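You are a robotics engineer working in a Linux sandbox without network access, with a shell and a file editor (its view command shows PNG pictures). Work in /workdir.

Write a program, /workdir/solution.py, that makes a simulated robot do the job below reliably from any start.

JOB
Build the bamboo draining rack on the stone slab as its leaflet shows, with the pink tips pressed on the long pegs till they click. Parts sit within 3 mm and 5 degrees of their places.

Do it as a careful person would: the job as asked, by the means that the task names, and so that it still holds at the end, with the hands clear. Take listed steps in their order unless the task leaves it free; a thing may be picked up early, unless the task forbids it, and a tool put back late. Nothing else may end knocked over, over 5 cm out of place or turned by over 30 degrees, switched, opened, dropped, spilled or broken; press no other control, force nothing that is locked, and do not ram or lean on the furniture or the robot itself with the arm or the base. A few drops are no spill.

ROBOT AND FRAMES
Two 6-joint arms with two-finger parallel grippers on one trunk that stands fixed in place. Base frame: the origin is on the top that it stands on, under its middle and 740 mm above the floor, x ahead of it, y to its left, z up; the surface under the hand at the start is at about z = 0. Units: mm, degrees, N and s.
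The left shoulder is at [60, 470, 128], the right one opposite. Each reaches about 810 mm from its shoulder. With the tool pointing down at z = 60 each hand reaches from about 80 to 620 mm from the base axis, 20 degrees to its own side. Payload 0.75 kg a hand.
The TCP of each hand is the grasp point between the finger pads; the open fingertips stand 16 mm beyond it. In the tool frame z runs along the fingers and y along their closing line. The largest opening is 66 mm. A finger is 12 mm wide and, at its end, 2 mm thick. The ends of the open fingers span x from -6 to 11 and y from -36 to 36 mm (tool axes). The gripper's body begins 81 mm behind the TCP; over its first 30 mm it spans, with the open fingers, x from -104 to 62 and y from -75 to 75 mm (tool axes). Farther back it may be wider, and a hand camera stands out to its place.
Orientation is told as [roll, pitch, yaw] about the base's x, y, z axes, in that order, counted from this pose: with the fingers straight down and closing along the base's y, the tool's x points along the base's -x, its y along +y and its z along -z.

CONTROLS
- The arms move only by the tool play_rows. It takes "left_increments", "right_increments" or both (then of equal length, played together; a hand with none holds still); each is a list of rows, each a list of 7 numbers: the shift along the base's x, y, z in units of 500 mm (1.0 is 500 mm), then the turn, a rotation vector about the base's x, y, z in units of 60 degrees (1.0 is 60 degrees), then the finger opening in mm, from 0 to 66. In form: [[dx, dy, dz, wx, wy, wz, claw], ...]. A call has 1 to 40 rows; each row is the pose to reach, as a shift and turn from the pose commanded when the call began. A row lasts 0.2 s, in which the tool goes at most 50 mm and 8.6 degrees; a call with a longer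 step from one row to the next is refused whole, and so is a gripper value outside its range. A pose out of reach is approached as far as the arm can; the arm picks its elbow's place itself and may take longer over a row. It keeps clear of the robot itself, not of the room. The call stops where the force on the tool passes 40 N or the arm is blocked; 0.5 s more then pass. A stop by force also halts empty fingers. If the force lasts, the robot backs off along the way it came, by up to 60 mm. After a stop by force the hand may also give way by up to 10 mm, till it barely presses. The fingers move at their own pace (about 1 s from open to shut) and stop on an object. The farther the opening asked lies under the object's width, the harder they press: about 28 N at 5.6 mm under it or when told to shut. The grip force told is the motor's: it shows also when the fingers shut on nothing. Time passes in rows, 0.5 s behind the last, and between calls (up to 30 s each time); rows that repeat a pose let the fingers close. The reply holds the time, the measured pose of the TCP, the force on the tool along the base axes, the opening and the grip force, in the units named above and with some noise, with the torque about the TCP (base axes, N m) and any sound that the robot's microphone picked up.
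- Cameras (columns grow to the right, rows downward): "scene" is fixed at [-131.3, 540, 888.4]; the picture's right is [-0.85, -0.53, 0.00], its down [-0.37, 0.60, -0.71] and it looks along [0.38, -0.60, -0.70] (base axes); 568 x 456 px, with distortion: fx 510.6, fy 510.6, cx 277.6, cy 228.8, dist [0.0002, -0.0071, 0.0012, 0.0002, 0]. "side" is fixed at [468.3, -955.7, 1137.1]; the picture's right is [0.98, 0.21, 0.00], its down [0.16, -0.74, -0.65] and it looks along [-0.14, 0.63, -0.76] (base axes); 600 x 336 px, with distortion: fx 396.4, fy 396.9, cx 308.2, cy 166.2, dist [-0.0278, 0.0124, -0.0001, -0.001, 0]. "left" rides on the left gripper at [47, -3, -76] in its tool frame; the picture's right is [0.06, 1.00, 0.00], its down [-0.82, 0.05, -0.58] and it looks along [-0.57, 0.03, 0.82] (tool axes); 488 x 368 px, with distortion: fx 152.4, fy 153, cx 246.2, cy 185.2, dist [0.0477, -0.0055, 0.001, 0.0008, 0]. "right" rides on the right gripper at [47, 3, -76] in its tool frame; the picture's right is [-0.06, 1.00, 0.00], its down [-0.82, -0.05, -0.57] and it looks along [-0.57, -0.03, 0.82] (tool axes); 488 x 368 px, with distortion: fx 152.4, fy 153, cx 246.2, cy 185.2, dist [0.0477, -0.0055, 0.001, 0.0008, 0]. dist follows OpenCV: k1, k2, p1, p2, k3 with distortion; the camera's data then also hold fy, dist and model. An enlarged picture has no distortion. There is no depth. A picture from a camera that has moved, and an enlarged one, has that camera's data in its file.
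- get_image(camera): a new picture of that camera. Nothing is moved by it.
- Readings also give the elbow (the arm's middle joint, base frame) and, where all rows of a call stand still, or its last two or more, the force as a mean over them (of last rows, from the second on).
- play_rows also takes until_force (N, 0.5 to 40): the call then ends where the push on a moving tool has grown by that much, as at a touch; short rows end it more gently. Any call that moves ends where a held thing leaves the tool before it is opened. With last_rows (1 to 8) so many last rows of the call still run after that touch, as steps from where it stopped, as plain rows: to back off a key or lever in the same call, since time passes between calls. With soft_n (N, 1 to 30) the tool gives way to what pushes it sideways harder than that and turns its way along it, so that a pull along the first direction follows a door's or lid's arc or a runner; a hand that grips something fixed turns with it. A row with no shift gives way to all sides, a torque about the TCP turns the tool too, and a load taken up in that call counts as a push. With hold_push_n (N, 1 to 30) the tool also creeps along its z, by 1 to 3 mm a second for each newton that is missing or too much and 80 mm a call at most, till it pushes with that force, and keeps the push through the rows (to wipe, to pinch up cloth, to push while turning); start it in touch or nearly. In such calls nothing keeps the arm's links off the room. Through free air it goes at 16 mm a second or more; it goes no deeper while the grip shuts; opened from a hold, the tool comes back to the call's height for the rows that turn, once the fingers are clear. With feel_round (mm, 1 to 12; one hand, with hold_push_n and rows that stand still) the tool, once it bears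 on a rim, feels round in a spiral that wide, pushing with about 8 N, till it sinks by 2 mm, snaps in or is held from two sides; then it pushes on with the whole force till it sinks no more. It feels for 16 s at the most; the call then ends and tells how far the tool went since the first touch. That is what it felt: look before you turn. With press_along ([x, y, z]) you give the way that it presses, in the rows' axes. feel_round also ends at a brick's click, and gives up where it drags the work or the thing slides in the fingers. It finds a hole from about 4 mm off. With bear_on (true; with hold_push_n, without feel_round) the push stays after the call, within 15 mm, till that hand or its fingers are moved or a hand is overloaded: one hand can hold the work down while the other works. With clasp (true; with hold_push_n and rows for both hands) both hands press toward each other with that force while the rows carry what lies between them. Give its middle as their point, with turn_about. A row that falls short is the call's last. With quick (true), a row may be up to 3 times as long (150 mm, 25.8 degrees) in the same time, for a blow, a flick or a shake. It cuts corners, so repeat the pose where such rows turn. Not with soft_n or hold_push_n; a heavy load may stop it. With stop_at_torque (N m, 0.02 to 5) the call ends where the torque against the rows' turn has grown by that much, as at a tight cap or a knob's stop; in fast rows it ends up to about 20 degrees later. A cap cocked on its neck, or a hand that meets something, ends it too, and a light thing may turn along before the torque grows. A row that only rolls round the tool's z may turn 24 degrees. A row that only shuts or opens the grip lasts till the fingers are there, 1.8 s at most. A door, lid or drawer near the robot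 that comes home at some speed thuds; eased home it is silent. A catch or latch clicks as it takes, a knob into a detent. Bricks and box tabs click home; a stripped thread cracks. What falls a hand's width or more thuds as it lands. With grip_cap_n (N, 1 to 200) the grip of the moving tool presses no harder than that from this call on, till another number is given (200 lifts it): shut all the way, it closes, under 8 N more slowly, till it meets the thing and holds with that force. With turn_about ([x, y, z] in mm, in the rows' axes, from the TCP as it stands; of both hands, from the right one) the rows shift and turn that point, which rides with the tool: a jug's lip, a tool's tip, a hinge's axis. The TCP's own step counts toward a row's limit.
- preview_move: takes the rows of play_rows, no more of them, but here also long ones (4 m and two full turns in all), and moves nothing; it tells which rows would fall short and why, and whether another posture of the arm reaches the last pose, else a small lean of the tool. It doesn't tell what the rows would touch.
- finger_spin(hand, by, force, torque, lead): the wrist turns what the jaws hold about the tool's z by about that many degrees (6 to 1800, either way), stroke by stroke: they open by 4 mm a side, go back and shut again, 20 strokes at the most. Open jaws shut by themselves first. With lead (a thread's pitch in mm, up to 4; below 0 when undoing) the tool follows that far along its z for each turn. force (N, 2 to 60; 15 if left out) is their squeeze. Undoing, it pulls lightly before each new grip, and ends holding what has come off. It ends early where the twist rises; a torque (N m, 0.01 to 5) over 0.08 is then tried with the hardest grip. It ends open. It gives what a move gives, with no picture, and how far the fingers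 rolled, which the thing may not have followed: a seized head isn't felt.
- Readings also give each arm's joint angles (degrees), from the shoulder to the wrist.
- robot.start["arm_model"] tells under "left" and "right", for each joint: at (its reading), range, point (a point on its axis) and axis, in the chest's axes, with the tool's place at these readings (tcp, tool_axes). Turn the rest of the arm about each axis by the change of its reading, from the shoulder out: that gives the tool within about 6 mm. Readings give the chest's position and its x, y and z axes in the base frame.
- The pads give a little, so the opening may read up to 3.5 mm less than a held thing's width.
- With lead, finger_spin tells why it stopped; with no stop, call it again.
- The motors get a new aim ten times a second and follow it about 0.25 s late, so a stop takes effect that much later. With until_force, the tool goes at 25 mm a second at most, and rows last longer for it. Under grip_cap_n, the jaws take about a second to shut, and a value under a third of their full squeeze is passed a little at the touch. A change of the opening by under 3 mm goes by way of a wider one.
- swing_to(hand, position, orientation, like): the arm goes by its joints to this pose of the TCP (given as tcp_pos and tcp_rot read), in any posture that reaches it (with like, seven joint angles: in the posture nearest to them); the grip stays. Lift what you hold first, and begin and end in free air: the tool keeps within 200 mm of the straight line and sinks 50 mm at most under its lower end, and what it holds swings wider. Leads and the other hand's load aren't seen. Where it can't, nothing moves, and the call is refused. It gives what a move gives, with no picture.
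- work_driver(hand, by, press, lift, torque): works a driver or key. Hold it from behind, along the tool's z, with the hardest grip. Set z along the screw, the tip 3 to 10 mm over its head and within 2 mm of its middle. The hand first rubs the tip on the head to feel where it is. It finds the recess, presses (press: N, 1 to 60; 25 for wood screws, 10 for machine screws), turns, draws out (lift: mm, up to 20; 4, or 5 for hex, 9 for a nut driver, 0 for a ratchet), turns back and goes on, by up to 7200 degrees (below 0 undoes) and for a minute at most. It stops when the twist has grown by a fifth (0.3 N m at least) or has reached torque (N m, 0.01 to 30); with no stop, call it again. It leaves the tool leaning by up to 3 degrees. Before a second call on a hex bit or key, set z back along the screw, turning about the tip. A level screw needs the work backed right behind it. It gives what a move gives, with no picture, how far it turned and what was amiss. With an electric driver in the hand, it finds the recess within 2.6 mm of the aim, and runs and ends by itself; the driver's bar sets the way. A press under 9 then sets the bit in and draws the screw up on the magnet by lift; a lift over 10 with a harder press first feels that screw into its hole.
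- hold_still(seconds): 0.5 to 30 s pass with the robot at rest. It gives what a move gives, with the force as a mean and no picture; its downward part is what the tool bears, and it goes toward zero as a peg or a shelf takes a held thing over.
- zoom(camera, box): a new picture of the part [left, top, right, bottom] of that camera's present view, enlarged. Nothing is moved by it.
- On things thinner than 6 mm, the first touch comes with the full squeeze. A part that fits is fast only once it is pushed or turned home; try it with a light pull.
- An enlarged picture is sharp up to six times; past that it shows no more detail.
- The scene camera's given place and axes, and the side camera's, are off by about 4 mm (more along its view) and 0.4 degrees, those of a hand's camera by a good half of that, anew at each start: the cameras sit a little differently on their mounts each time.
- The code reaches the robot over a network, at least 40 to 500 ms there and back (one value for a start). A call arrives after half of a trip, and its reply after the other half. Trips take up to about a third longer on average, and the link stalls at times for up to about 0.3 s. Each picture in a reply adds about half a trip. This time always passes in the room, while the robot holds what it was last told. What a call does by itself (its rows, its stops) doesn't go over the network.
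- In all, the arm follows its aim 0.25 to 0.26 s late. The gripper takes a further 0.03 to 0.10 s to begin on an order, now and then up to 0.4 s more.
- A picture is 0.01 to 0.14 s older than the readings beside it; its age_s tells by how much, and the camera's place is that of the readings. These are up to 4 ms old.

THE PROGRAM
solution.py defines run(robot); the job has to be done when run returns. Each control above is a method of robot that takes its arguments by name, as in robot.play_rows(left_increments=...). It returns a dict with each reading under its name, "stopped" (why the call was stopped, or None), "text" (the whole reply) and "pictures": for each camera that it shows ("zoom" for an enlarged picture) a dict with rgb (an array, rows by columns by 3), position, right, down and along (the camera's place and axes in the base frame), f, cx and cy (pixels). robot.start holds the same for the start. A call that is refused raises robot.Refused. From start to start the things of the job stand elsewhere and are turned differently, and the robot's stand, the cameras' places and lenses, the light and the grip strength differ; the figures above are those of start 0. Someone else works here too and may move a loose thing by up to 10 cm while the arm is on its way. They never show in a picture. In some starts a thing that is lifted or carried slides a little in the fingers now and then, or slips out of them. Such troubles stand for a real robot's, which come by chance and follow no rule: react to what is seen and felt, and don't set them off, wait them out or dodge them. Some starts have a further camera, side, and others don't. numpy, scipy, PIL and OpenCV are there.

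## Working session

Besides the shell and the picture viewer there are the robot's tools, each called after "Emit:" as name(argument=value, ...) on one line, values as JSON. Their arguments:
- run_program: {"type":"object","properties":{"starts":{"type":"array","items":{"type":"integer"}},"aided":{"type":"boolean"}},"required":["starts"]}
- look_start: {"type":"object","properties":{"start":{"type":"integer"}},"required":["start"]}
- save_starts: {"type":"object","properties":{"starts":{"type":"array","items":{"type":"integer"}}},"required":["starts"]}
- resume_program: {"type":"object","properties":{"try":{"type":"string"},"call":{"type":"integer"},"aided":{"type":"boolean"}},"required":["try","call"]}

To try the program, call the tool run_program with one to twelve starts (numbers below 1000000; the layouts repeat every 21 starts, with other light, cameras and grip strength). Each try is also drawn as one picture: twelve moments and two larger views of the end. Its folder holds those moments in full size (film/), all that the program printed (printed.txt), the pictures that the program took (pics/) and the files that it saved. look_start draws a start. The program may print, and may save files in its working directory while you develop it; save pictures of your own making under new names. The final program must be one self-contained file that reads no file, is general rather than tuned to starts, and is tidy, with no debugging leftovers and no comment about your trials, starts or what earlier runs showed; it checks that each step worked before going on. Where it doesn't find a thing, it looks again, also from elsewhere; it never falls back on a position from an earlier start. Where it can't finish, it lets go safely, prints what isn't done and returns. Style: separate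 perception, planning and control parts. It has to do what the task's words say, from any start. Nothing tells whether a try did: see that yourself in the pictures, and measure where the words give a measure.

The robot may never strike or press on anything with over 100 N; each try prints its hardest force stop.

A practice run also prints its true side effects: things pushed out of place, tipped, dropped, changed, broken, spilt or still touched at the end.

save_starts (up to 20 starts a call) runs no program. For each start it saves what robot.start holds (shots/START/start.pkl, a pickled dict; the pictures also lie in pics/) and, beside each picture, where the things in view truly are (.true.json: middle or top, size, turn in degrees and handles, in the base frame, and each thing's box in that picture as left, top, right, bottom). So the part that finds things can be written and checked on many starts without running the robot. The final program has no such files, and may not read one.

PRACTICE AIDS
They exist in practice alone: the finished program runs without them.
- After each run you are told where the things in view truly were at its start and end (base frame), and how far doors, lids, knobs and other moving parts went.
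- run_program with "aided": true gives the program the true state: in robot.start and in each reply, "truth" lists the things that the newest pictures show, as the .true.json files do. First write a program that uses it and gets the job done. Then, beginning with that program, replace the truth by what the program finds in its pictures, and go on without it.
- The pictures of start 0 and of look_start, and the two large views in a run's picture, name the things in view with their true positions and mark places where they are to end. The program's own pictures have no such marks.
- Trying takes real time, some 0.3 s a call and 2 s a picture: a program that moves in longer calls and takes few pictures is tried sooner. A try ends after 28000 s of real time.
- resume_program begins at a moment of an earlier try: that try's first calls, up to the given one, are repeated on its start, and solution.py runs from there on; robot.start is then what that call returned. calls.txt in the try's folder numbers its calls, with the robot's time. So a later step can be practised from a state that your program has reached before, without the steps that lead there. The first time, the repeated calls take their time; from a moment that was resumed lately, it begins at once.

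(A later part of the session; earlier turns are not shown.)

```bash
cd /workdir && cat src/65_grasps.py src/70_arm.py
```

```text
# ======================================================================== planning: grasps

# How a kind of part is held: fingertip height over its foot, its width, offsets along it,
# tilts about the closing line (degrees), and how many turns leave it looking the same.
Hold = namedtuple("Hold", "height width offsets tilts symmetry")
HOLDS = {"rail": Hold(5, 22, (18,), (0, 15, -15), 1),
         "bar": Hold(5, 20, (0, 16, -16, 32, -32), (0, 15, 30, -15), 2),
         "plate": Hold(3.5, 58, (0,), (0, 15, 30, -15), 2),
         "long peg": Hold(92, 12, (0,), (0, 12, 24, 34), 24),
         "short peg": Hold(54, 12, (0,), (0, 12, 24, 34), 24),
         "tip": Hold(4, 2 * TIP_RADIUS, (0,), (0, 9, 18, 27, 36, -12, -22, -32, -40), 24),
         "cup": Hold(78, 2 * CUP_RADIUS, (0,), (0, 12, 24, 34), 24)}
EASY, FAR, HOVER, PULL = 9.0, 1e3, 25.0, 26.0

# A way to move a part: the arm, the tool's pose in the part's frame, the seat and the part's spin in it.
Move = namedtuple("Move", "cost arm thing grasp seat spin")


def grasp_of(hold, offset, tilt):
    fingertips = pose((offset, 0, hold.height), turn((0, -tilt * DEG, 0)) @ TOOL_DOWN)
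    return fingertips @ pose((-FINGERTIP_X, 0, -FINGERTIP_Z))


def opening_for(terrain, tool, hold):
    """The widest of a few openings round a part for which the fingers have room."""
    openings = np.minimum(hold.width + np.array([20, 15, 10]), WIDE_OPEN)
    room = [np.count_nonzero(terrain.depths(carry(tool, gripper_points(opening)))[:2] < 1) for opening in openings]
    return float(openings[np.argmax(room)])


def view_pose(arm, bearing, radius, tilt, height):
    """A tool pose by its bearing toward the middle of the table (degrees), its radius from the shoulder and its tilt."""
    swung = flat(*arm.chain.shoulder[:2], height, -np.sign(arm.chain.shoulder[1]) * bearing * DEG)
    return swung @ pose((radius, 0, 0), turn((0, -tilt * DEG, 0)) @ TOOL_DOWN)


def outline_points(shape):
    """Points round a part, in its own frame."""
    return box_points(shape.low, shape.high, 12)


def moving_points(arm):
    """Points round the gripper and what it holds, in tool axes."""
    load = [carry(arm.held.value, outline_points(arm.held.shape))] if arm.held else []
    return np.vstack([gripper_points(arm.grip if arm.held is None else arm.width())] + load)


def awkwardness(chain, tool):
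    """Nought for an easy posture, FAR for one that the arm can't hold steadily."""
    stretch, q = chain.stretch(tool), chain.joints(tool)
    wrist = tool[:3, 3] - chain.hand * tool[:3, 2] - chain.shoulder
    if stretch > 0.965 or chain.margin(q) < 4 * DEG or q[4] < 18 * DEG or abs(q[3]) > 100 * DEG or np.hypot(*wrist[:2]) < 120:
        return FAR
    near = max(intrusion(chain, raised(tool, height)) for height in (0, PULL)) if stretch < 0.7 else -np.inf
    return ((max(0, stretch - 0.88) / 0.045) ** 2 + max(0, 1 - chain.margin(q) / (20 * DEG)) + 0.4 * abs(q[3]) + 0.1 * abs(q[5])
            + (max(0, near + 10) / 8) ** 2 + FAR * (near > 8))


class Grasps:
    """The ways in which an arm may hold a part: tool poses in its frame, by style and by spin about its axis."""

    def __init__(self, arm, thing):
        self.arm, self.thing, hold = arm, thing, HOLDS[thing.kind]
        self.spins = np.arange(max(hold.symmetry, 2)) * 2 * np.pi / max(hold.symmetry, 2)
        styles = list(itertools.product(hold.offsets, hold.tilts))
        firsts = [grasp_of(hold, offset, tilt) for offset, tilt in styles]
        self.dislikes = np.array([abs(offset) / 25 + (tilt / 26) ** 2 + 0.6 * (tilt < 0) for offset, tilt in styles])
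        if arm.held is thing:
            firsts, self.dislikes = [inverse(thing.value)], np.zeros(1)
        self.poses = [[flat(0, 0, 0, spin) @ first for spin in self.spins] for first in firsts]

    def join(self, first, last, goal):
        """The cheapest move from the cost tables of its two ends."""
        total = first[:, :, None] + last[:, None, :] + self.dislikes[:, None, None]
        if HOLDS[self.thing.kind].symmetry == 1:
            total = total + FAR * (1 - np.eye(len(self.spins)))
        style, start, end = np.unravel_index(np.argmin(total), total.shape)
        return Move(total[style, start, end], self.arm, self.thing, self.poses[style][start], goal, self.spins[end] - self.spins[start])


class Planner:
    """Chooses arms, grasps and resting places."""

    def __init__(self, arms, scene):
        self.arms, self.scene, self.shunned = arms, scene, []
        self.fixtures = [column(0, 0, 54, 0, 70), column(0, 0, 24, 0, 300)]
        self.beyond_robot = np.linalg.norm(GRID, axis=-1) > 75
        for arm in arms:
            x, y, _ = arm.chain.shoulder
            self.fixtures += [column(x, y, 103, 0, 20), column(x, y, 86, 0, 85), column(x, y, 55, 0, 165)]
            self.beyond_robot &= np.linalg.norm(GRID - (x, y), axis=-1) > 160

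    def terrain(self, without=None):
        things = [thing for thing in self.scene.belief.things if thing is not without]
        solids = self.fixtures + [solid for thing in things for solid in solids_of(thing)]
        return Terrain(solids, self.scene.clutter * self.beyond_robot)

    def shun(self, arm, tool, penalty):
        """Makes a tool pose that didn't work out, and those like it, dearer."""
        self.shunned.append((arm, tool, penalty))

    def penalty(self, arm, tool):
        return sum(penalty for other, failed, penalty in self.shunned
                   if other is arm and np.linalg.norm((tool - failed)[:3, 3]) < 12 and np.abs(tool - failed)[:3, :3].max() < 0.23)

    def costs(self, grasps, terrain, frame):
        """The cost of each grasp of a part at a pose."""
        arm, shape, hold = grasps.arm, grasps.thing.shape, HOLDS[grasps.thing.kind]
        table = np.full((len(grasps.poses), len(grasps.spins)), FAR)
        if np.linalg.norm(frame[:2, 3] - arm.chain.shoulder[:2]) > 780:
            return table
        gripper, own = gripper_points(min(hold.width + 10, WIDE_OPEN)), carry(frame, outline_points(shape))
        for style, index in np.ndindex(*table.shape):
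            tool = frame @ grasps.poses[style][index]
            cost = awkwardness(arm.chain, tool)
            if cost < FAR:
                points = carry(tool, gripper)
                lift = max(terrain.lift(np.vstack([points, own])), shape.high[2] - hold.height + HOVER)
                short = max(arm.chain.stretch(raised(tool, lift)) - 0.96, 0)
                table[style, index] = cost + terrain.crowding(points) + (short / 0.015) ** 2 + self.penalty(arm, tool)
        return table

    def first_costs(self, grasps, terrain):
        """The cost of taking each grasp where the part is now; in the hand, only the present one is to be had."""
        if grasps.arm.held is grasps.thing:
            return np.where(grasps.spins == 0, 0, FAR)[None]
        return self.costs(grasps, terrain, grasps.thing.pose())

    def able(self, thing):
        """The arms that may move a part."""
        return [arm for arm in self.arms if arm.held is thing] or self.arms

    def moves(self, things, seats):
        """For each seat, the best move there of each of the things by each arm, cheapest first."""
        found = [[] for _ in seats]
        starts = [self.terrain(thing) for thing in things]
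        around = starts[0] if len(things) == 1 else self.terrain()
        for arm in self.able(things[0]):
            ends = [self.costs(Grasps(arm, things[0]), around, seat.pose()) for seat in seats]
            for thing, terrain in zip(things, starts):
                grasps = Grasps(arm, thing)
                first = self.first_costs(grasps, terrain)
                for options, seat, last in zip(found, seats, ends):
                    options.append(grasps.join(first, last, seat))
        return [sorted(options, key=lambda move: move.cost) for options in found]

    def detour(self, thing, seat):
        """The best move to a free place on the table, at the cost of going on from there to the seat as well."""
        terrain, outline = self.terrain(thing), outline_points(thing.shape)
        givers = [Grasps(arm, thing) for arm in self.able(thing)]
        takers = [Grasps(arm, Thing(thing.kind, NOWHERE)) for arm in self.arms]
        giver, first = min(((grasps, self.first_costs(grasps, terrain)) for grasps in givers), key=lambda pair: pair[1].min())
        taker, last = min(((grasps, self.costs(grasps, terrain, seat.pose())) for grasps in takers), key=lambda pair: pair[1].min())
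        shoulders = np.array([grasps.arm.chain.shoulder[:2] for grasps in (giver, taker)])
        spots = np.mgrid[90:560:20, -440:441:20].reshape(2, -1).T
        spots = spots[np.argsort(np.abs(np.linalg.norm(spots[:, None] - shoulders, axis=2) - 380).max(1))]
        yaws = np.arange(0, 360 / min(HOLDS[thing.kind].symmetry, 12), 30) * DEG
        frames = (flat(x, y, 0, yaw) for x, y in spots[:400] for yaw in yaws)
        options = [Move(FAR, *[None] * 5)]
        for frame in itertools.islice((frame for frame in frames if terrain.depths(carry(frame, outline))[-2] < 1), 30):
            move = giver.join(first, self.costs(giver, terrain, frame), Seat(thing.kind, None, frame, 0))
            onward = taker.join(self.costs(taker, terrain, frame), last, seat)
            options.append(move._replace(cost=move.cost + onward.cost + 1.5 * (terrain.depths(carry(frame, outline))[-1] > 1)))
        return min(options, key=lambda move: move.cost)

    def next_move(self, things, seats):
        """A move to the seat that has the fewest easy ones, or by way of the table if it has none."""
        options = self.moves(things, seats)
        easy = [sum(move.cost < EASY for move in moves) for moves in options]
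        index = min(range(len(seats)), key=lambda i: (easy[i] == 0, easy[i], -options[i][0].cost * (1 if easy[i] else -1)))
        move = options[index][0]
        if easy[index] or move.thing.kind.endswith("peg"):
            return move
        detour = min((self.detour(thing, seats[index]) for thing in things), key=lambda option: option.cost)
        return detour if detour.cost + 5 < move.cost else move

    def vantage(self, spot, height, used=()):
        """An arm and a tool pose from which its camera sees a spot well, if possible not from a place used before."""
        best = (np.inf, None, None)
        for arm in [arm for arm in self.arms if arm.held] or self.arms:
            bearing, points, terrain = np.arctan2(*(spot - arm.chain.shoulder)[1::-1]), moving_points(arm), self.terrain(arm.held)
            for swing, tilt, ahead in itertools.product((0, 45, -45, 90, -90, 140, -140), (0, 14, 28), (0, 70, 150)):
                tool = flat(*spot[:2], height, bearing + swing * DEG) @ pose((-ahead, 0, 0), turn((0, -tilt * DEG, 0)) @ TOOL_DOWN)
                camera = tool @ arm.eye.node.value
                seen = carry(inverse(camera), spot)
                sight = spot + (0, 0, 25) + np.linspace(0.1, 0.9, 17)[:, None] * (camera[:3, 3] - spot)
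                cost = (0.3 * awkwardness(arm.chain, tool) + max(terrain.lift(carry(tool, points)), 0) / 10 + ahead / 150
                        + 6 * abs(seen[1] / seen[2] + 0.4) + 3 * (terrain.depths(sight)[0] > 0) + abs(swing) / 200
                        + sum(3 * (np.linalg.norm(camera[:3, 3] - other) < 90) for other in used) + self.penalty(arm, tool))
                best = min(best, (cost, arm, tool), key=lambda option: option[0])
        return best[1:]

    def showing(self, arm, tool):
        """A pose above everything near the given one, where the held part is seen against something unlike it."""
        thing, terrain, points = arm.held, self.terrain(arm.held), moving_points(arm)
        others = [(other.shape, other.pose()) for other in self.scene.belief.things if other is not thing]
        corners = carry(thing.value, box_points(thing.shape.low - 3, thing.shape.high + 3, 1e3))
        options = []
        for shift in itertools.product((0, 35, -35, 70, -70), repeat=2):
            spot = flat(*shift) @ tool
            spot = attainable(arm.chain, raised(spot, max(terrain.lift(carry(spot, points)), 0)))
            camera = (spot @ arm.eye.node.value)[:3, 3]
            behind = trace(others, camera, unit(carry(spot, corners) - camera))[2]
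            options.append((np.sum(behind == thing.shape.material) + np.linalg.norm((spot - tool)[:3, 3]) / 70
                            + min(awkwardness(arm.chain, spot), 6) / 3, spot))
        return min(options, key=lambda option: option[0])[1]

# ======================================================================== control: one arm

FRICTION = np.array([0.27, 0.7, -0.6, 0.7, 0.3, 0.45]) * DEG
STIFFNESS = np.array([100e3, 245e3, 210e3, 200e3, 75e3, 100e3])
ROW_SHIFT, ROW_TURN, MOST_ROWS = 45.0, 8.0 * DEG, 40


class Trouble(Exception):
    """A step didn't work out."""


def reading(reply, side):
    rotation = Rotation.from_euler("xyz", reply[side + "_tcp_rot"], degrees=True).as_matrix()
    return pose(reply[side + "_tcp_pos"], rotation @ TOOL_DOWN)


def shaking(sizes):
    """Joint offsets that swing to and fro across the friction band, so that the joints follow their aim."""
    return (np.asarray(sizes) * (-1.0) ** np.arange(len(sizes))[::-1])[:, None] * FRICTION


class Sag:
    """Learns how far each joint's command has to lie from its aim: a small offset and a part due to weight."""

    def __init__(self, chain):
        self.chain = chain
        self.value = np.tile([0, -0.14 * DEG], (6, 1))
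        self.cov = np.tile(np.diag(np.square([0.08 * DEG, 0.04 * DEG])), (6, 1, 1))

    def features(self, q):
        return np.c_[np.ones(6), self.chain.weights(q)]

    def at(self, q):
        return np.sum(self.value * self.features(q), 1)

    def learn(self, q, miss):
        features = self.features(q)
        lever = np.einsum("jab,jb->ja", self.cov, features)
        gain = lever / (np.sum(lever * features, 1) + (0.11 * DEG) ** 2)[:, None]
        self.value += gain * np.clip(miss, -0.4 * DEG, 0.4 * DEG)[:, None]
        self.cov -= gain[:, :, None] * lever[:, None, :]
        self.cov[:, 0, 0] += (0.015 * DEG) ** 2


class Arm:
    """Drives one soft arm to true poses."""

    SETTLE = np.linspace(1.7, 0.5, 10)

    def __init__(self, robot, belief, side):
        self.robot, self.side = robot, side
        self.chain = Chain(robot.start["arm_model"][side], np.array(robot.start["chest position"]))
        self.command = reading(robot.start, side)
        self.eye = HandEye(robot, belief, side, self.chain, self.command)
        self.hand, self.linkage, self.sag = self.eye.hand, self.eye.linkage, Sag(self.chain)
        self.reply, self.grip, self.held = robot.start, WIDE_OPEN, None
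        self.aim, self.trim, self.clicked = self.linkage.q, np.zeros(6), False

    def tool(self):
        return self.hand.pose()

    def width(self):
        return self.reply[self.side + "_grip_width"]

    def joints_for(self, tool):
        return self.linkage.joints_for(tool @ inverse(self.hand.value))

    def tool_at(self, q):
        return self.linkage.tool_at(q) @ self.hand.value

    def command_for(self, q):
        return self.chain.tool(q + self.sag.at(q))

    def bearing(self, point, force):
        """The joint offsets that make the arm push with a force at a point."""
        return self.chain.twists(self.linkage.q).T @ np.r_[force, np.cross(point, force)] / STIFFNESS

    def commands_for(self, joints):
        """The poses to command for these joint readings, with further ones between those that lie far apart."""
        commands, last = [], self.chain.joints(self.command)
        for aim in joints:
            q = aim + self.sag.at(aim) + self.trim
            step = to_twist(inverse(self.chain.tool(last)) @ self.chain.tool(q))
            count = int(max(np.linalg.norm(step[:3]) / ROW_SHIFT, np.linalg.norm(step[3:]) / ROW_TURN) * 1.1) + 1
            commands += [self.chain.tool(last + (q - last) * (i + 1) / count) for i in range(count)]
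            last = q
        return commands

    def rows_to(self, commands):
        """Rows for the given poses, with the turn counted on past half a round."""
        rows, turned = [], np.zeros(3)
        for command in commands:
            short = turn_of(command[:3, :3] @ self.command[:3, :3].T)
            turned = min(short, short - 2 * np.pi * unit(short), key=lambda way: np.linalg.norm(way - turned))
            rows.append(np.r_[(command[:3, 3] - self.command[:3, 3]) / 500, turned / (60 * DEG), self.grip].tolist())
        return rows

    def reaches(self, tool):
        """Asks the robot whether it would go all the way down to a true pose, with a little to spare."""
        descent = [self.joints_for(attainable(self.chain, raised(tool, height))) for height in range(124, -5, -8)]
        lead = self.commands_for(descent[:1])
        rows = self.rows_to(lead[::-(len(lead) // 20 + 1)][::-1] + [self.command_for(q) for q in descent[1:]])
        try:
            short = self.robot.preview_move(**{self.side + "_increments": rows}).get(self.side + " hand would fall short")
        except self.robot.Refused:
            return True
        return all(int(row) < len(rows) - 10 for row in re.findall(r"\d+", str(short).split("(")[0]))

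    def send(self, control, command, **arguments):
        """Makes one call that is to end with the given pose commanded, and takes in the reply."""
        try:
            self.reply = control(**arguments)
        except self.robot.Refused as refusal:
            raise Trouble(f"a move of the {self.side} arm was refused: {refusal}") from refusal
        self.command = command
        self.clicked |= any(sound in self.reply["text"] for sound in ("snap", "click"))
        self.eye.follow(reading(self.reply, self.side), self.width())
        if self.reply["stopped"]:
            raise Trouble(f"the {self.side} arm was stopped: {self.reply['stopped']}")

    def play(self, joints):
        """Commands these joint readings, one a row."""
        commands, self.aim = self.commands_for(joints), joints[-1]
        while commands:
            rows = list(itertools.takewhile(lambda row: np.linalg.norm(row[3:6]) * 60 < 160, self.rows_to(commands[:MOST_ROWS])))
            self.send(self.robot.play_rows, commands[len(rows) - 1], **{self.side + "_increments": rows})
            commands = commands[len(rows):]
            if commands and np.linalg.norm((self.command_for(self.linkage.q) - self.command)[:3, 3]) > 18:
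                raise Trouble(f"the {self.side} arm fell short on its way")

    def anchor(self, q):
        """Sets the command outright: rows only add to it, so a stop or a shortfall leaves it unknown."""
        self.command, self.aim, self.trim = self.command_for(q), q, np.zeros(6)
        angles = Rotation.from_matrix(self.command[:3, :3] @ TOOL_DOWN).as_euler("xyz", degrees=True)
        self.send(self.robot.swing_to, self.command, hand=self.side, position=self.command[:3, 3].tolist(),
                  orientation=angles.tolist(), like=self.reply[self.side + "_joint angles"])

    def follow(self, tools):
        """Goes through true poses in free air."""
        self.play([self.joints_for(tool) for tool in tools])
        lag = np.linalg.norm((self.tool() - tools[-1])[:3, 3])
        self.anchor(self.aim if lag < 18 else self.linkage.q)
        if lag >= 18:
            raise Trouble(f"the {self.side} arm fell short of its aim")

    def glide(self, tool, step=8.0, settle=True):
        """A short, straight move with the friction shaken out on the way; to settle, the shaking dies down slowly."""
        start = self.tool()
        twist = to_twist(inverse(start) @ tool)
        count = int(max(np.linalg.norm(twist[:3]) / step, np.linalg.norm(twist[3:]) / (3 * DEG))) + 1
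        joints = [self.joints_for(start @ from_twist(twist * (i + 1) / count)) for i in range(count)]
        sizes = np.r_[np.full(count, 1.5), self.SETTLE[:len(self.SETTLE) * settle], 0]
        self.play(np.array(joints + [joints[-1]] * (len(sizes) - count)) + shaking(sizes))
        if settle and np.abs(self.aim - self.linkage.q).max() < 0.8 * DEG:
            self.sag.learn(self.aim, self.aim - self.linkage.q)

    def correct(self):
        """Offsets the commands of the joints that stay well off their aims, till the arm next travels."""
        miss = self.aim - self.linkage.q
        self.trim += np.where(np.abs(miss) > 0.2 * DEG, 0.6 * np.clip(miss, -0.8 * DEG, 0.8 * DEG), 0)

        self.grip = float(opening)
        self.play([self.aim] * 3)

    def relax(self):
        """Takes the push out of the joints."""
        self.play([self.linkage.q] * 2)
```

```bash
cd /workdir && cat src/80_job.py
```

```text
# ======================================================================== control: the job

SURVEY = {"right": ((5, 250, -5), (45, 250, -5), (85, 230, -5), (70, 430, 10), (52, 460, 12), (28, 460, 12), (5, 430, 5),
                    (10, 260, 0)),
          "left": ((20, 430, 10), (38, 460, 12), (60, 450, 10), (85, 300, 0), (55, 300, 0))}
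SURVEY_HEIGHT = 290.0
PATIENCE = 12


class Stuck(Exception):
    """The job can't be finished."""


def root_of(thing):
    return root_of(thing.parent) if isinstance(thing.parent, Thing) else thing


def corners_of(thing):
    return carry(thing.pose(), box_points(thing.shape.low, thing.shape.high, 1e3))


class Builder:
    """Does the leaflet's steps."""

    def __init__(self, robot):
        self.belief = Belief()
        self.arms = [Arm(robot, self.belief, side) for side in ("right", "left")]
        self.eyes = [Eye(robot, self.belief, name) for name in ("scene", "side") if name in robot.start["pictures"]]
        self.scene = Scene(self.belief)
        self.planner = Planner(self.arms, self.scene)
        self.busy, self.seats = None, {}

    # ---- moving

    def engage(self, arm):
        """Makes an arm the busy one, with the other out of its way."""
        if self.busy not in (None, arm):
            self.park(self.busy)
        self.busy = arm

    def travel(self, arm, goal):
        self.engage(arm)
        arm.follow(route(arm, self.planner.terrain(arm.held), moving_points(arm), attainable(arm.chain, goal)))

    def visit(self, arm, tool):
        """Takes a hand's camera to a place from which to look."""
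        arm.grip = arm.grip if arm.held else WIDE_OPEN
        self.travel(arm, tool)

    def park(self, arm):
        self.visit(arm, view_pose(arm, 15, 260, 0, 280))
        self.busy = None

    @staticmethod
    def align(arm, goal, keys, tolerance):
        """Glides to a tool pose till the given points, in tool axes, lie within the tolerance of their aims."""
        for attempt in range(4):
            arm.glide(goal)
            miss = np.linalg.norm((carry(arm.tool(), keys) - carry(goal, keys)) * (1, 1, 0.5), axis=1).max()
            if miss < tolerance + 0.3 * attempt:
                return
            arm.correct()
        if miss > 3.5:
            raise Trouble(f"the {arm.side} arm doesn't get to its aim")

    # ---- looking round

    def tour(self, swing=0):
        """Takes both hand cameras round over the table, calibrating them on the way; returns their views."""
        views = []
        for arm in self.arms:
            for bearing, radius, tilt in SURVEY[arm.side]:
                self.visit(arm, view_pose(arm, bearing + swing, radius, tilt, SURVEY_HEIGHT))
                if radius > 450:
                    arm.glide(arm.tool())
                if radius <= 300 and not arm.held:
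                    arm.eye.calibrate()
                views.append(self.scene.view(arm.eye))
                self.scene.discover(LARGE, views[-1:])
        return views

    def inspect(self, frame):
        """An enlarged view of a spot from close by."""
        arm, tool = self.planner.vantage(frame[:3, 3], 200)
        if self.busy is not arm or np.linalg.norm(arm.tool()[:3, 3] - tool[:3, 3]) > 60:
            self.visit(arm, tool)
        return [self.scene.close_view(self.scene.view(arm.eye), frame)]

    def survey(self):
        """Finds the parts and what else stands on the table; looks again from elsewhere while any are missing."""
        views = self.tour()
        self.scene.review(views)
        views += [self.scene.view(eye, eye.wide) for eye in self.eyes]
        for swing in (-9, 9, None):
            self.scene.clutter = carve(views, self.belief.things)
            self.scene.discover(SMALL, views, self.inspect)
            if swing is None or not self.scene.missing(COUNTS):
                break
            views = self.tour(swing) + views[:13]
            self.scene.discover(LARGE, views)
        self.scene.clutter = carve(views, self.belief.things)

    def confirm(self, arm, thing):
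        """Whether a thing is seen where it is believed to be, or at another of the places that it may have kept."""
        before = self.belief.snapshot()
        for haunt in [None] + thing.haunts:
            if haunt:
                self.belief.put(thing, haunt.base, haunt.frame, sliding(thing.kind, 2, 1))
            if self.scene.look(arm.eye, corners_of(thing)).get(thing, 0) > 0.55:
                return True
            self.belief.restore(before)
        return False

    def seek(self, thing):
        """Looks for a thing that isn't where it was: nearby from several places, then all over the table."""
        spot, views = thing.pose()[:3, 3] * (1, 1, 0), []
        nearby = WORKTOP & (np.linalg.norm(GRID - spot[:2], axis=-1) < 160)
        for height in (220, 250, 280):
            arm, tool = self.planner.vantage(spot, height, [view.camera()[:3, 3] for view in views])
            self.visit(arm, tool)
            views.append(self.scene.view(arm.eye))
            closer = (lambda frame: [self.scene.close_view(views[-1], frame)]) if thing.kind in SMALL else (lambda frame: views)
            if self.confirm(arm, thing) or self.scene.locate(thing, find(thing.kind, views, nearby), closer):
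                return
        for swing in (0, 9):
            views = self.tour(swing)
            if self.scene.locate(thing, find(thing.kind, views, WORKTOP), self.inspect if thing.kind in SMALL else lambda frame: views):
                return
        raise Stuck(f"a {thing.kind} can't be found")

    @staticmethod
    def miss(thing):
        thing.astray = True
        return Trouble(f"the {thing.kind} isn't where it was")

    # ---- taking a part

    def pick(self, move):
        arm, thing, hold = move.arm, move.thing, HOLDS[move.thing.kind]
        above, root = thing.shape.high[2] - hold.height, root_of(thing)
        self.planner.shun(arm, thing.pose() @ move.grasp, 3)
        arm.grip = opening_for(self.planner.terrain(thing), thing.pose() @ move.grasp, hold)
        self.travel(arm, raised(thing.pose() @ move.grasp, above + HOVER))
        self.belief.loosen(root, sliding(root.kind, 1.2, 0.5))
        wide = self.scene.look(arm.eye)
        close = self.scene.look(arm.eye, around(raised(thing.pose(), thing.shape.high[2]), 45))
        if close.get(thing, 0) < FAINT or wide.get(thing, 1) < FAINT / 2:
            raise self.miss(thing if wide.get(root, 0) > 0.5 else root)
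        pads = np.array([(FINGERTIP_X, 0, FINGERTIP_Z)])
        if arm.grip - hold.width < 14:
            self.align(arm, raised(thing.pose() @ move.grasp, above + 4), pads, 1.0)
        self.align(arm, thing.pose() @ move.grasp, pads, 1.3)
        stood, opening = thing.pose(), arm.grip
        arm.set_grip(0)
        if not -4 < arm.width() - hold.width < 2:
            arm.set_grip(opening)
            raise self.miss(root)
        self.take(arm, thing, stood)
        if root is not thing:
            arm.relax()
            arm.glide(raised(arm.tool(), PULL), 2.5, settle=False)
            self.belief.loosen(root, sliding(root.kind, 2.5, 1))

    def take(self, arm, thing, stood):
        """Hands a part over to the arm in the filter; the pads have centred it and squared it up."""
        thing.haunts = [Seat(thing.kind, thing.parent, thing.value, 0 if thing.parent is None else PULL - 6)]
        held = inverse(arm.tool()) @ stood
        axis = 1 if HOLDS[thing.kind].symmetry <= 2 else None
        across = held[:3, 1] * np.sign(held[1, 1]) if axis else unit(np.array([0, 1, 0]) - held[1, 2] * held[:3, 2])
        held[:3, :3] = turn(np.cross(across, (0, 1, 0))) @ held[:3, :3]
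        held[1, 3] = 0.0
        self.belief.put(thing, arm.hand, held, spread((1.0, 0.35, 1.0), (0.5, 1.2, 0.5)), arm.tool())
        arm.held = thing

    # ---- setting a part down

    def sight_held(self, arm, points, slides):
        """Looks at the held part, which may have slid along the pads; returns its support and that of all in view.

        Of the slides to allow for, a longer one is taken only if it fits the pictures clearly better.
        """
        thing, eye = arm.held, arm.eye
        pictures = [eye.shot(), eye.shot(eye.box_round(points, 3))]
        before, best = self.belief.snapshot(), (-1, None, None)
        for slide in slides:
            self.belief.restore(before)
            self.belief.loosen(thing, spread((slide, 0.1, slide), (0.2, 1.3 * slide, 0.2)), arm.tool())
            supports = [eye.observe(picture, self.belief.things) for picture in pictures]
            mark = np.mean([support[thing] for support in supports if thing in support] or [0])
            if mark > best[0] + 0.18:
                best = (mark, supports[0], self.belief.snapshot())
            if best[0] > 0.75:
                break
        self.belief.restore(best[2])
        return best[:2]

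    def approach(self, arm, seat):
        """Looks at the held part and at its seat from above everything, then takes it down to just over the seat."""
        thing, grasped = arm.held, arm.held.value
        self.travel(arm, self.planner.showing(arm, raised(seat.pose(), seat.depth + 18) @ inverse(grasped)))
        points = carry(thing.pose(), outline_points(thing.shape))
        seen = carry(inverse(arm.eye.node.pose()), points)
        far_end = pose(points[np.argmin(seen[:, 1] / np.linalg.norm(seen, axis=1))])
        mark, support = self.sight_held(arm, around(far_end, 35), (2, 6, 15))
        if mark < FAINT:
            raise Trouble(f"the {thing.kind} can't be made out in the hand")
        if np.linalg.norm(to_twist(inverse(grasped) @ thing.value) / spread(8, 5)) > 1:
            raise Trouble(f"the {thing.kind} has slid in the fingers")
        if seat.base:
            self.check_base(root_of(seat.base), support, 1)
        self.travel(arm, raised(seat.pose(), seat.depth + 18) @ inverse(thing.value))

    def check_base(self, root, support, unseen):
        if np.median([support[member] for member in self.scene.family(root) if member in support] or [unseen]) < FAINT:
            raise self.miss(root)

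    def release(self, arm, parent, sigma):
        thing, hold = arm.held, HOLDS[arm.held.kind]
        arm.relax()
        where = thing.pose()
        arm.held = None
        self.belief.put(thing, parent, where if parent is None else inverse(parent.pose()) @ where, sigma)
        arm.set_grip(opening_for(self.planner.terrain(thing), arm.tool(), hold))
        arm.follow(rise(arm, arm.tool(), arm.tool()[2, 3] + thing.shape.high[2] - hold.height + HOVER))

    def set_down(self, arm, seat):
        thing = arm.held
        self.lower(arm, lambda height: raised(seat.pose(), height) @ inverse(thing.value), 18, -1, 2)
        self.release(arm, None, spread(1, 1))
        where = thing.pose()
        self.belief.put(thing, None, flat(*where[:2, 3], 0, yaw_of(where)), sliding(thing.kind, 2.5, 1))
        self.scene.look(arm.eye)

    @staticmethod
    def lower(arm, goal, start, end, push):
        """Goes down through the given heights with the friction shaken out, and bears on the part at the end."""
        heights = np.r_[np.linspace(start, end, int((start - end) / 2) + 4), [end] * 5]
        pushes = np.clip(np.arange(len(heights)) - len(heights) + 7, 0, 4) / 4 * push
        bearing = arm.bearing(arm.held.pose()[:3, 3], -UP)
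        joints = np.array([arm.joints_for(goal(height)) for height in heights]) + pushes[:, None] * bearing
        arm.play(joints + shaking(np.r_[np.full(len(heights) - 3, 1.8), 1.2, 0.7, 0]))

    @staticmethod
    def feel_round(arm, goal, height, radius):
        """Circles outward under a light push, so that the part finds its opening."""
        shares = np.r_[np.linspace(0.25, 1, 26), 0.7, 0.4, 0, 0]
        circle = [pose((share * radius * np.cos(i * 0.6), share * radius * np.sin(i * 0.6), 0)) @ goal(height)
                  for i, share in enumerate(shares)]
        bearing = arm.bearing(arm.held.pose()[:3, 3], -2 * UP)
        arm.play(np.array([arm.joints_for(tool) for tool in circle]) + bearing + shaking(1.8 * np.ceil(shares)))

    def insert(self, arm, seat):
        """Lines the held part up over its seat and feels it home; False if it stays on the rim."""
        thing, root = arm.held, root_of(seat.base)

        def goal(height):
            return raised(seat.pose(), height) @ inverse(thing.value)

        def height_left():
            return seat.miss(thing)[1]

        mouth = around(raised(seat.pose(), seat.depth), 45)
        self.belief.loosen(root, sliding(root.kind, 0.8, 0.25))
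        if seat.base is not root:
            self.belief.loosen(seat.base, spread((0.2, 0.2, 0.1), (0.6, 0.6, 0)))
        self.check_base(root, self.sight_held(arm, mouth, (0.5, 5))[1], 0)
        arm.glide(goal(seat.depth + 4))
        self.scene.look(arm.eye, mouth)
        self.align(arm, goal(seat.depth + 2.5), carry(thing.value, seat.keys), 1.2)
        entry, arm.clicked = seat.depth - 4, False
        self.lower(arm, goal, seat.depth + 2.5, entry, 0)
        if height_left() > entry + 2:
            self.feel_round(arm, goal, entry, 3.0)
        if height_left() > entry + 2:
            return arm.clicked
        self.lower(arm, goal, entry, 0, 3)
        if seat.kind == "tip":
            return self.press(arm, goal) or height_left() < 1
        if height_left() > 1.5:
            self.feel_round(arm, goal, 0, 2.0)
        return height_left() < max(2.5, seat.depth - 10)

    @staticmethod
    def press(arm, goal):
        """Pushes harder and harder along the peg till the tip clicks."""
        bearing = arm.bearing(arm.held.pose()[:3, 3], -UP)
        for force in (6, 9, 12, 16, 20):
            if not arm.clicked:
                arm.play(arm.joints_for(goal(0)) + force * bearing + shaking([1.2, 1.2, 0.8, 0.5, 0]))
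        return arm.clicked

    def check_seated(self, arm, thing, seat):
        """Looks whether a part that was let go has settled in its seat."""
        above = seat.miss(thing)[1]
        if above > 2.5:
            self.belief.put(thing, seat.base, raised(seat.frame, above / 2), spread((1.2, 1.2, above / 2), (1.2, 1.2, 0)))
        support = self.scene.look(arm.eye, around(raised(thing.pose(), thing.shape.high[2]), 60))
        beside, above = seat.miss(thing)
        if arm.clicked:
            return
        if support.get(thing, 1) < FAINT / 2:
            thing.haunts = [seat]
            raise self.miss(thing)
        if beside > (3.5 if seat.keys.any() else 6) or above > (3 if seat.keys.any() else 4):
            raise Trouble(f"the {thing.kind} doesn't sit right")

    def put_down(self, arm, seat):
        """Brings the held part to a seat or to a place on the table and leaves it there."""
        thing = arm.held
        self.approach(arm, seat)
        if seat.base is None:
            return self.set_down(arm, seat)
        thing.haunts = thing.haunts[:1] + [seat]
        if not self.insert(arm, seat):
            raise Trouble(f"the {thing.kind} doesn't go in")
        self.release(arm, seat.base, spread(1.2, (0.4, 1.2, 0.8) if seat.keys.any() else (1.2, 1.2, 0)))
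        self.check_seated(arm, thing, seat)

    def fix(self, thing, seat, spin):
        """Notes a part as built."""
        lean = 0.8 if thing.kind.endswith("peg") else 0.05
        self.belief.put(thing, seat.base, seat.spun(spin).frame, spread((0.3, 0.3, 0.1), (lean, lean, 0.1)))
        thing.built, seat.part = True, thing

    def place(self, move):
        seat = move.seat.spun(move.spin)
        self.planner.shun(move.arm, seat.pose() @ inverse(move.thing.value), 1.5)
        self.put_down(move.arm, seat)
        if seat.base:
            self.fix(move.thing, move.seat, move.spin)

    # ---- the steps

    def recover(self):
        """Takes the strain out of the busy arm and notes a part that has left its fingers."""
        arm = self.busy
        if arm is None:
            return
        thing = arm.held
        if thing and arm.width() < HOLDS[thing.kind].width - 5:
            where, arm.held, thing.astray = thing.pose(), None, True
            self.belief.put(thing, None, flat(*where[:2, 3], 0, yaw_of(where)), sliding(thing.kind, 1, 1))
        with suppress(Trouble):
            arm.anchor(arm.linkage.q)

    def find_strays(self, seats):
        """Seeks the things that aren't where they were; a part that turns up in an empty seat counts as built."""
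        for thing in [thing for thing in self.belief.things if thing.astray]:
            self.seek(thing)
            thing.astray, thing.haunts = False, []
            for seat in seats:
                spin = yaw_of(inverse(seat.pose()) @ thing.pose())
                spin = np.pi * round(spin / np.pi) if seat.keys.any() else spin
                if thing.kind == seat.kind != "tip" and thing.parent is seat.base and max(seat.spun(spin).miss(thing)) < 2.5:
                    self.fix(thing, seat, spin)

    def advance(self, kind, seats):
        """Seats one more part of a kind, or brings one within reach."""
        things = [arm.held for arm in self.arms if arm.held] or self.scene.loose(kind)
        if not things:
            raise Stuck(f"a {kind} is missing")
        for _ in range(12):
            move = self.planner.next_move(things, seats)
            if move.cost >= FAR:
                break
            self.engage(move.arm)
            ends = [move.thing.pose() @ move.grasp, move.seat.spun(move.spin).pose() @ move.grasp]
            barred = [tool for tool in ends[move.arm.held is not None:] if not move.arm.reaches(tool)]
            if not barred:
                if move.arm.held is None:
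                    self.pick(move)
                return self.place(move)
            self.planner.shun(move.arm, barred[0], FAR)
        self.put_back()
        raise Trouble(f"no arm can bring a {kind} to its place")

    def put_back(self):
        """Returns what the hands hold to where it was taken from."""
        for arm in self.arms:
            if arm.held:
                self.put_down(arm, arm.held.haunts[0])

    def step(self, kind):
        """Fills the seats of one kind, for as long as the setbacks are few."""
        seats = self.seats.setdefault(kind, seats_for(kind, self.scene))
        for _ in range(2 * len(seats) + PATIENCE):
            empty = [seat for seat in seats if seat.part is None]
            if not empty:
                return
            try:
                if any(thing.astray for thing in self.belief.things):
                    self.find_strays(empty)
                else:
                    self.advance(kind, empty)
            except Trouble as trouble:
                print(f"setback: {trouble}")
                self.recover()
        raise Stuck(f"too many setbacks with a {kind}")

    def build(self):
        if self.scene.missing(["slab"]):
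            raise Stuck("the slab can't be found")
        for kind in STEPS:
            self.step(kind)

    def finish(self):
        """Leaves nothing in the hands and takes them clear of the rack."""
        for task in (self.put_back, self.put_back, lambda: self.busy and self.park(self.busy)):
            try:
                task()
            except Trouble:
                self.recover()

    def undone(self):
        """The number of parts of each kind that aren't in their places."""
        left = {kind: count - sum(thing.built for thing in self.scene.of_kind(kind)) for kind, count in STEPS.items()}
        return {kind: count for kind, count in left.items() if count}


def run(robot):
    builder = Builder(robot)
    try:
        builder.survey()
        builder.build()
    except (Trouble, Stuck) as reason:
        print(f"giving up: {reason}")
        builder.recover()
    builder.finish()
    undone = builder.undone()
    print("not in place: " + ", ".join(f"{count} x {kind}" for kind, count in undone.items()) if undone else "the rack is built")
```

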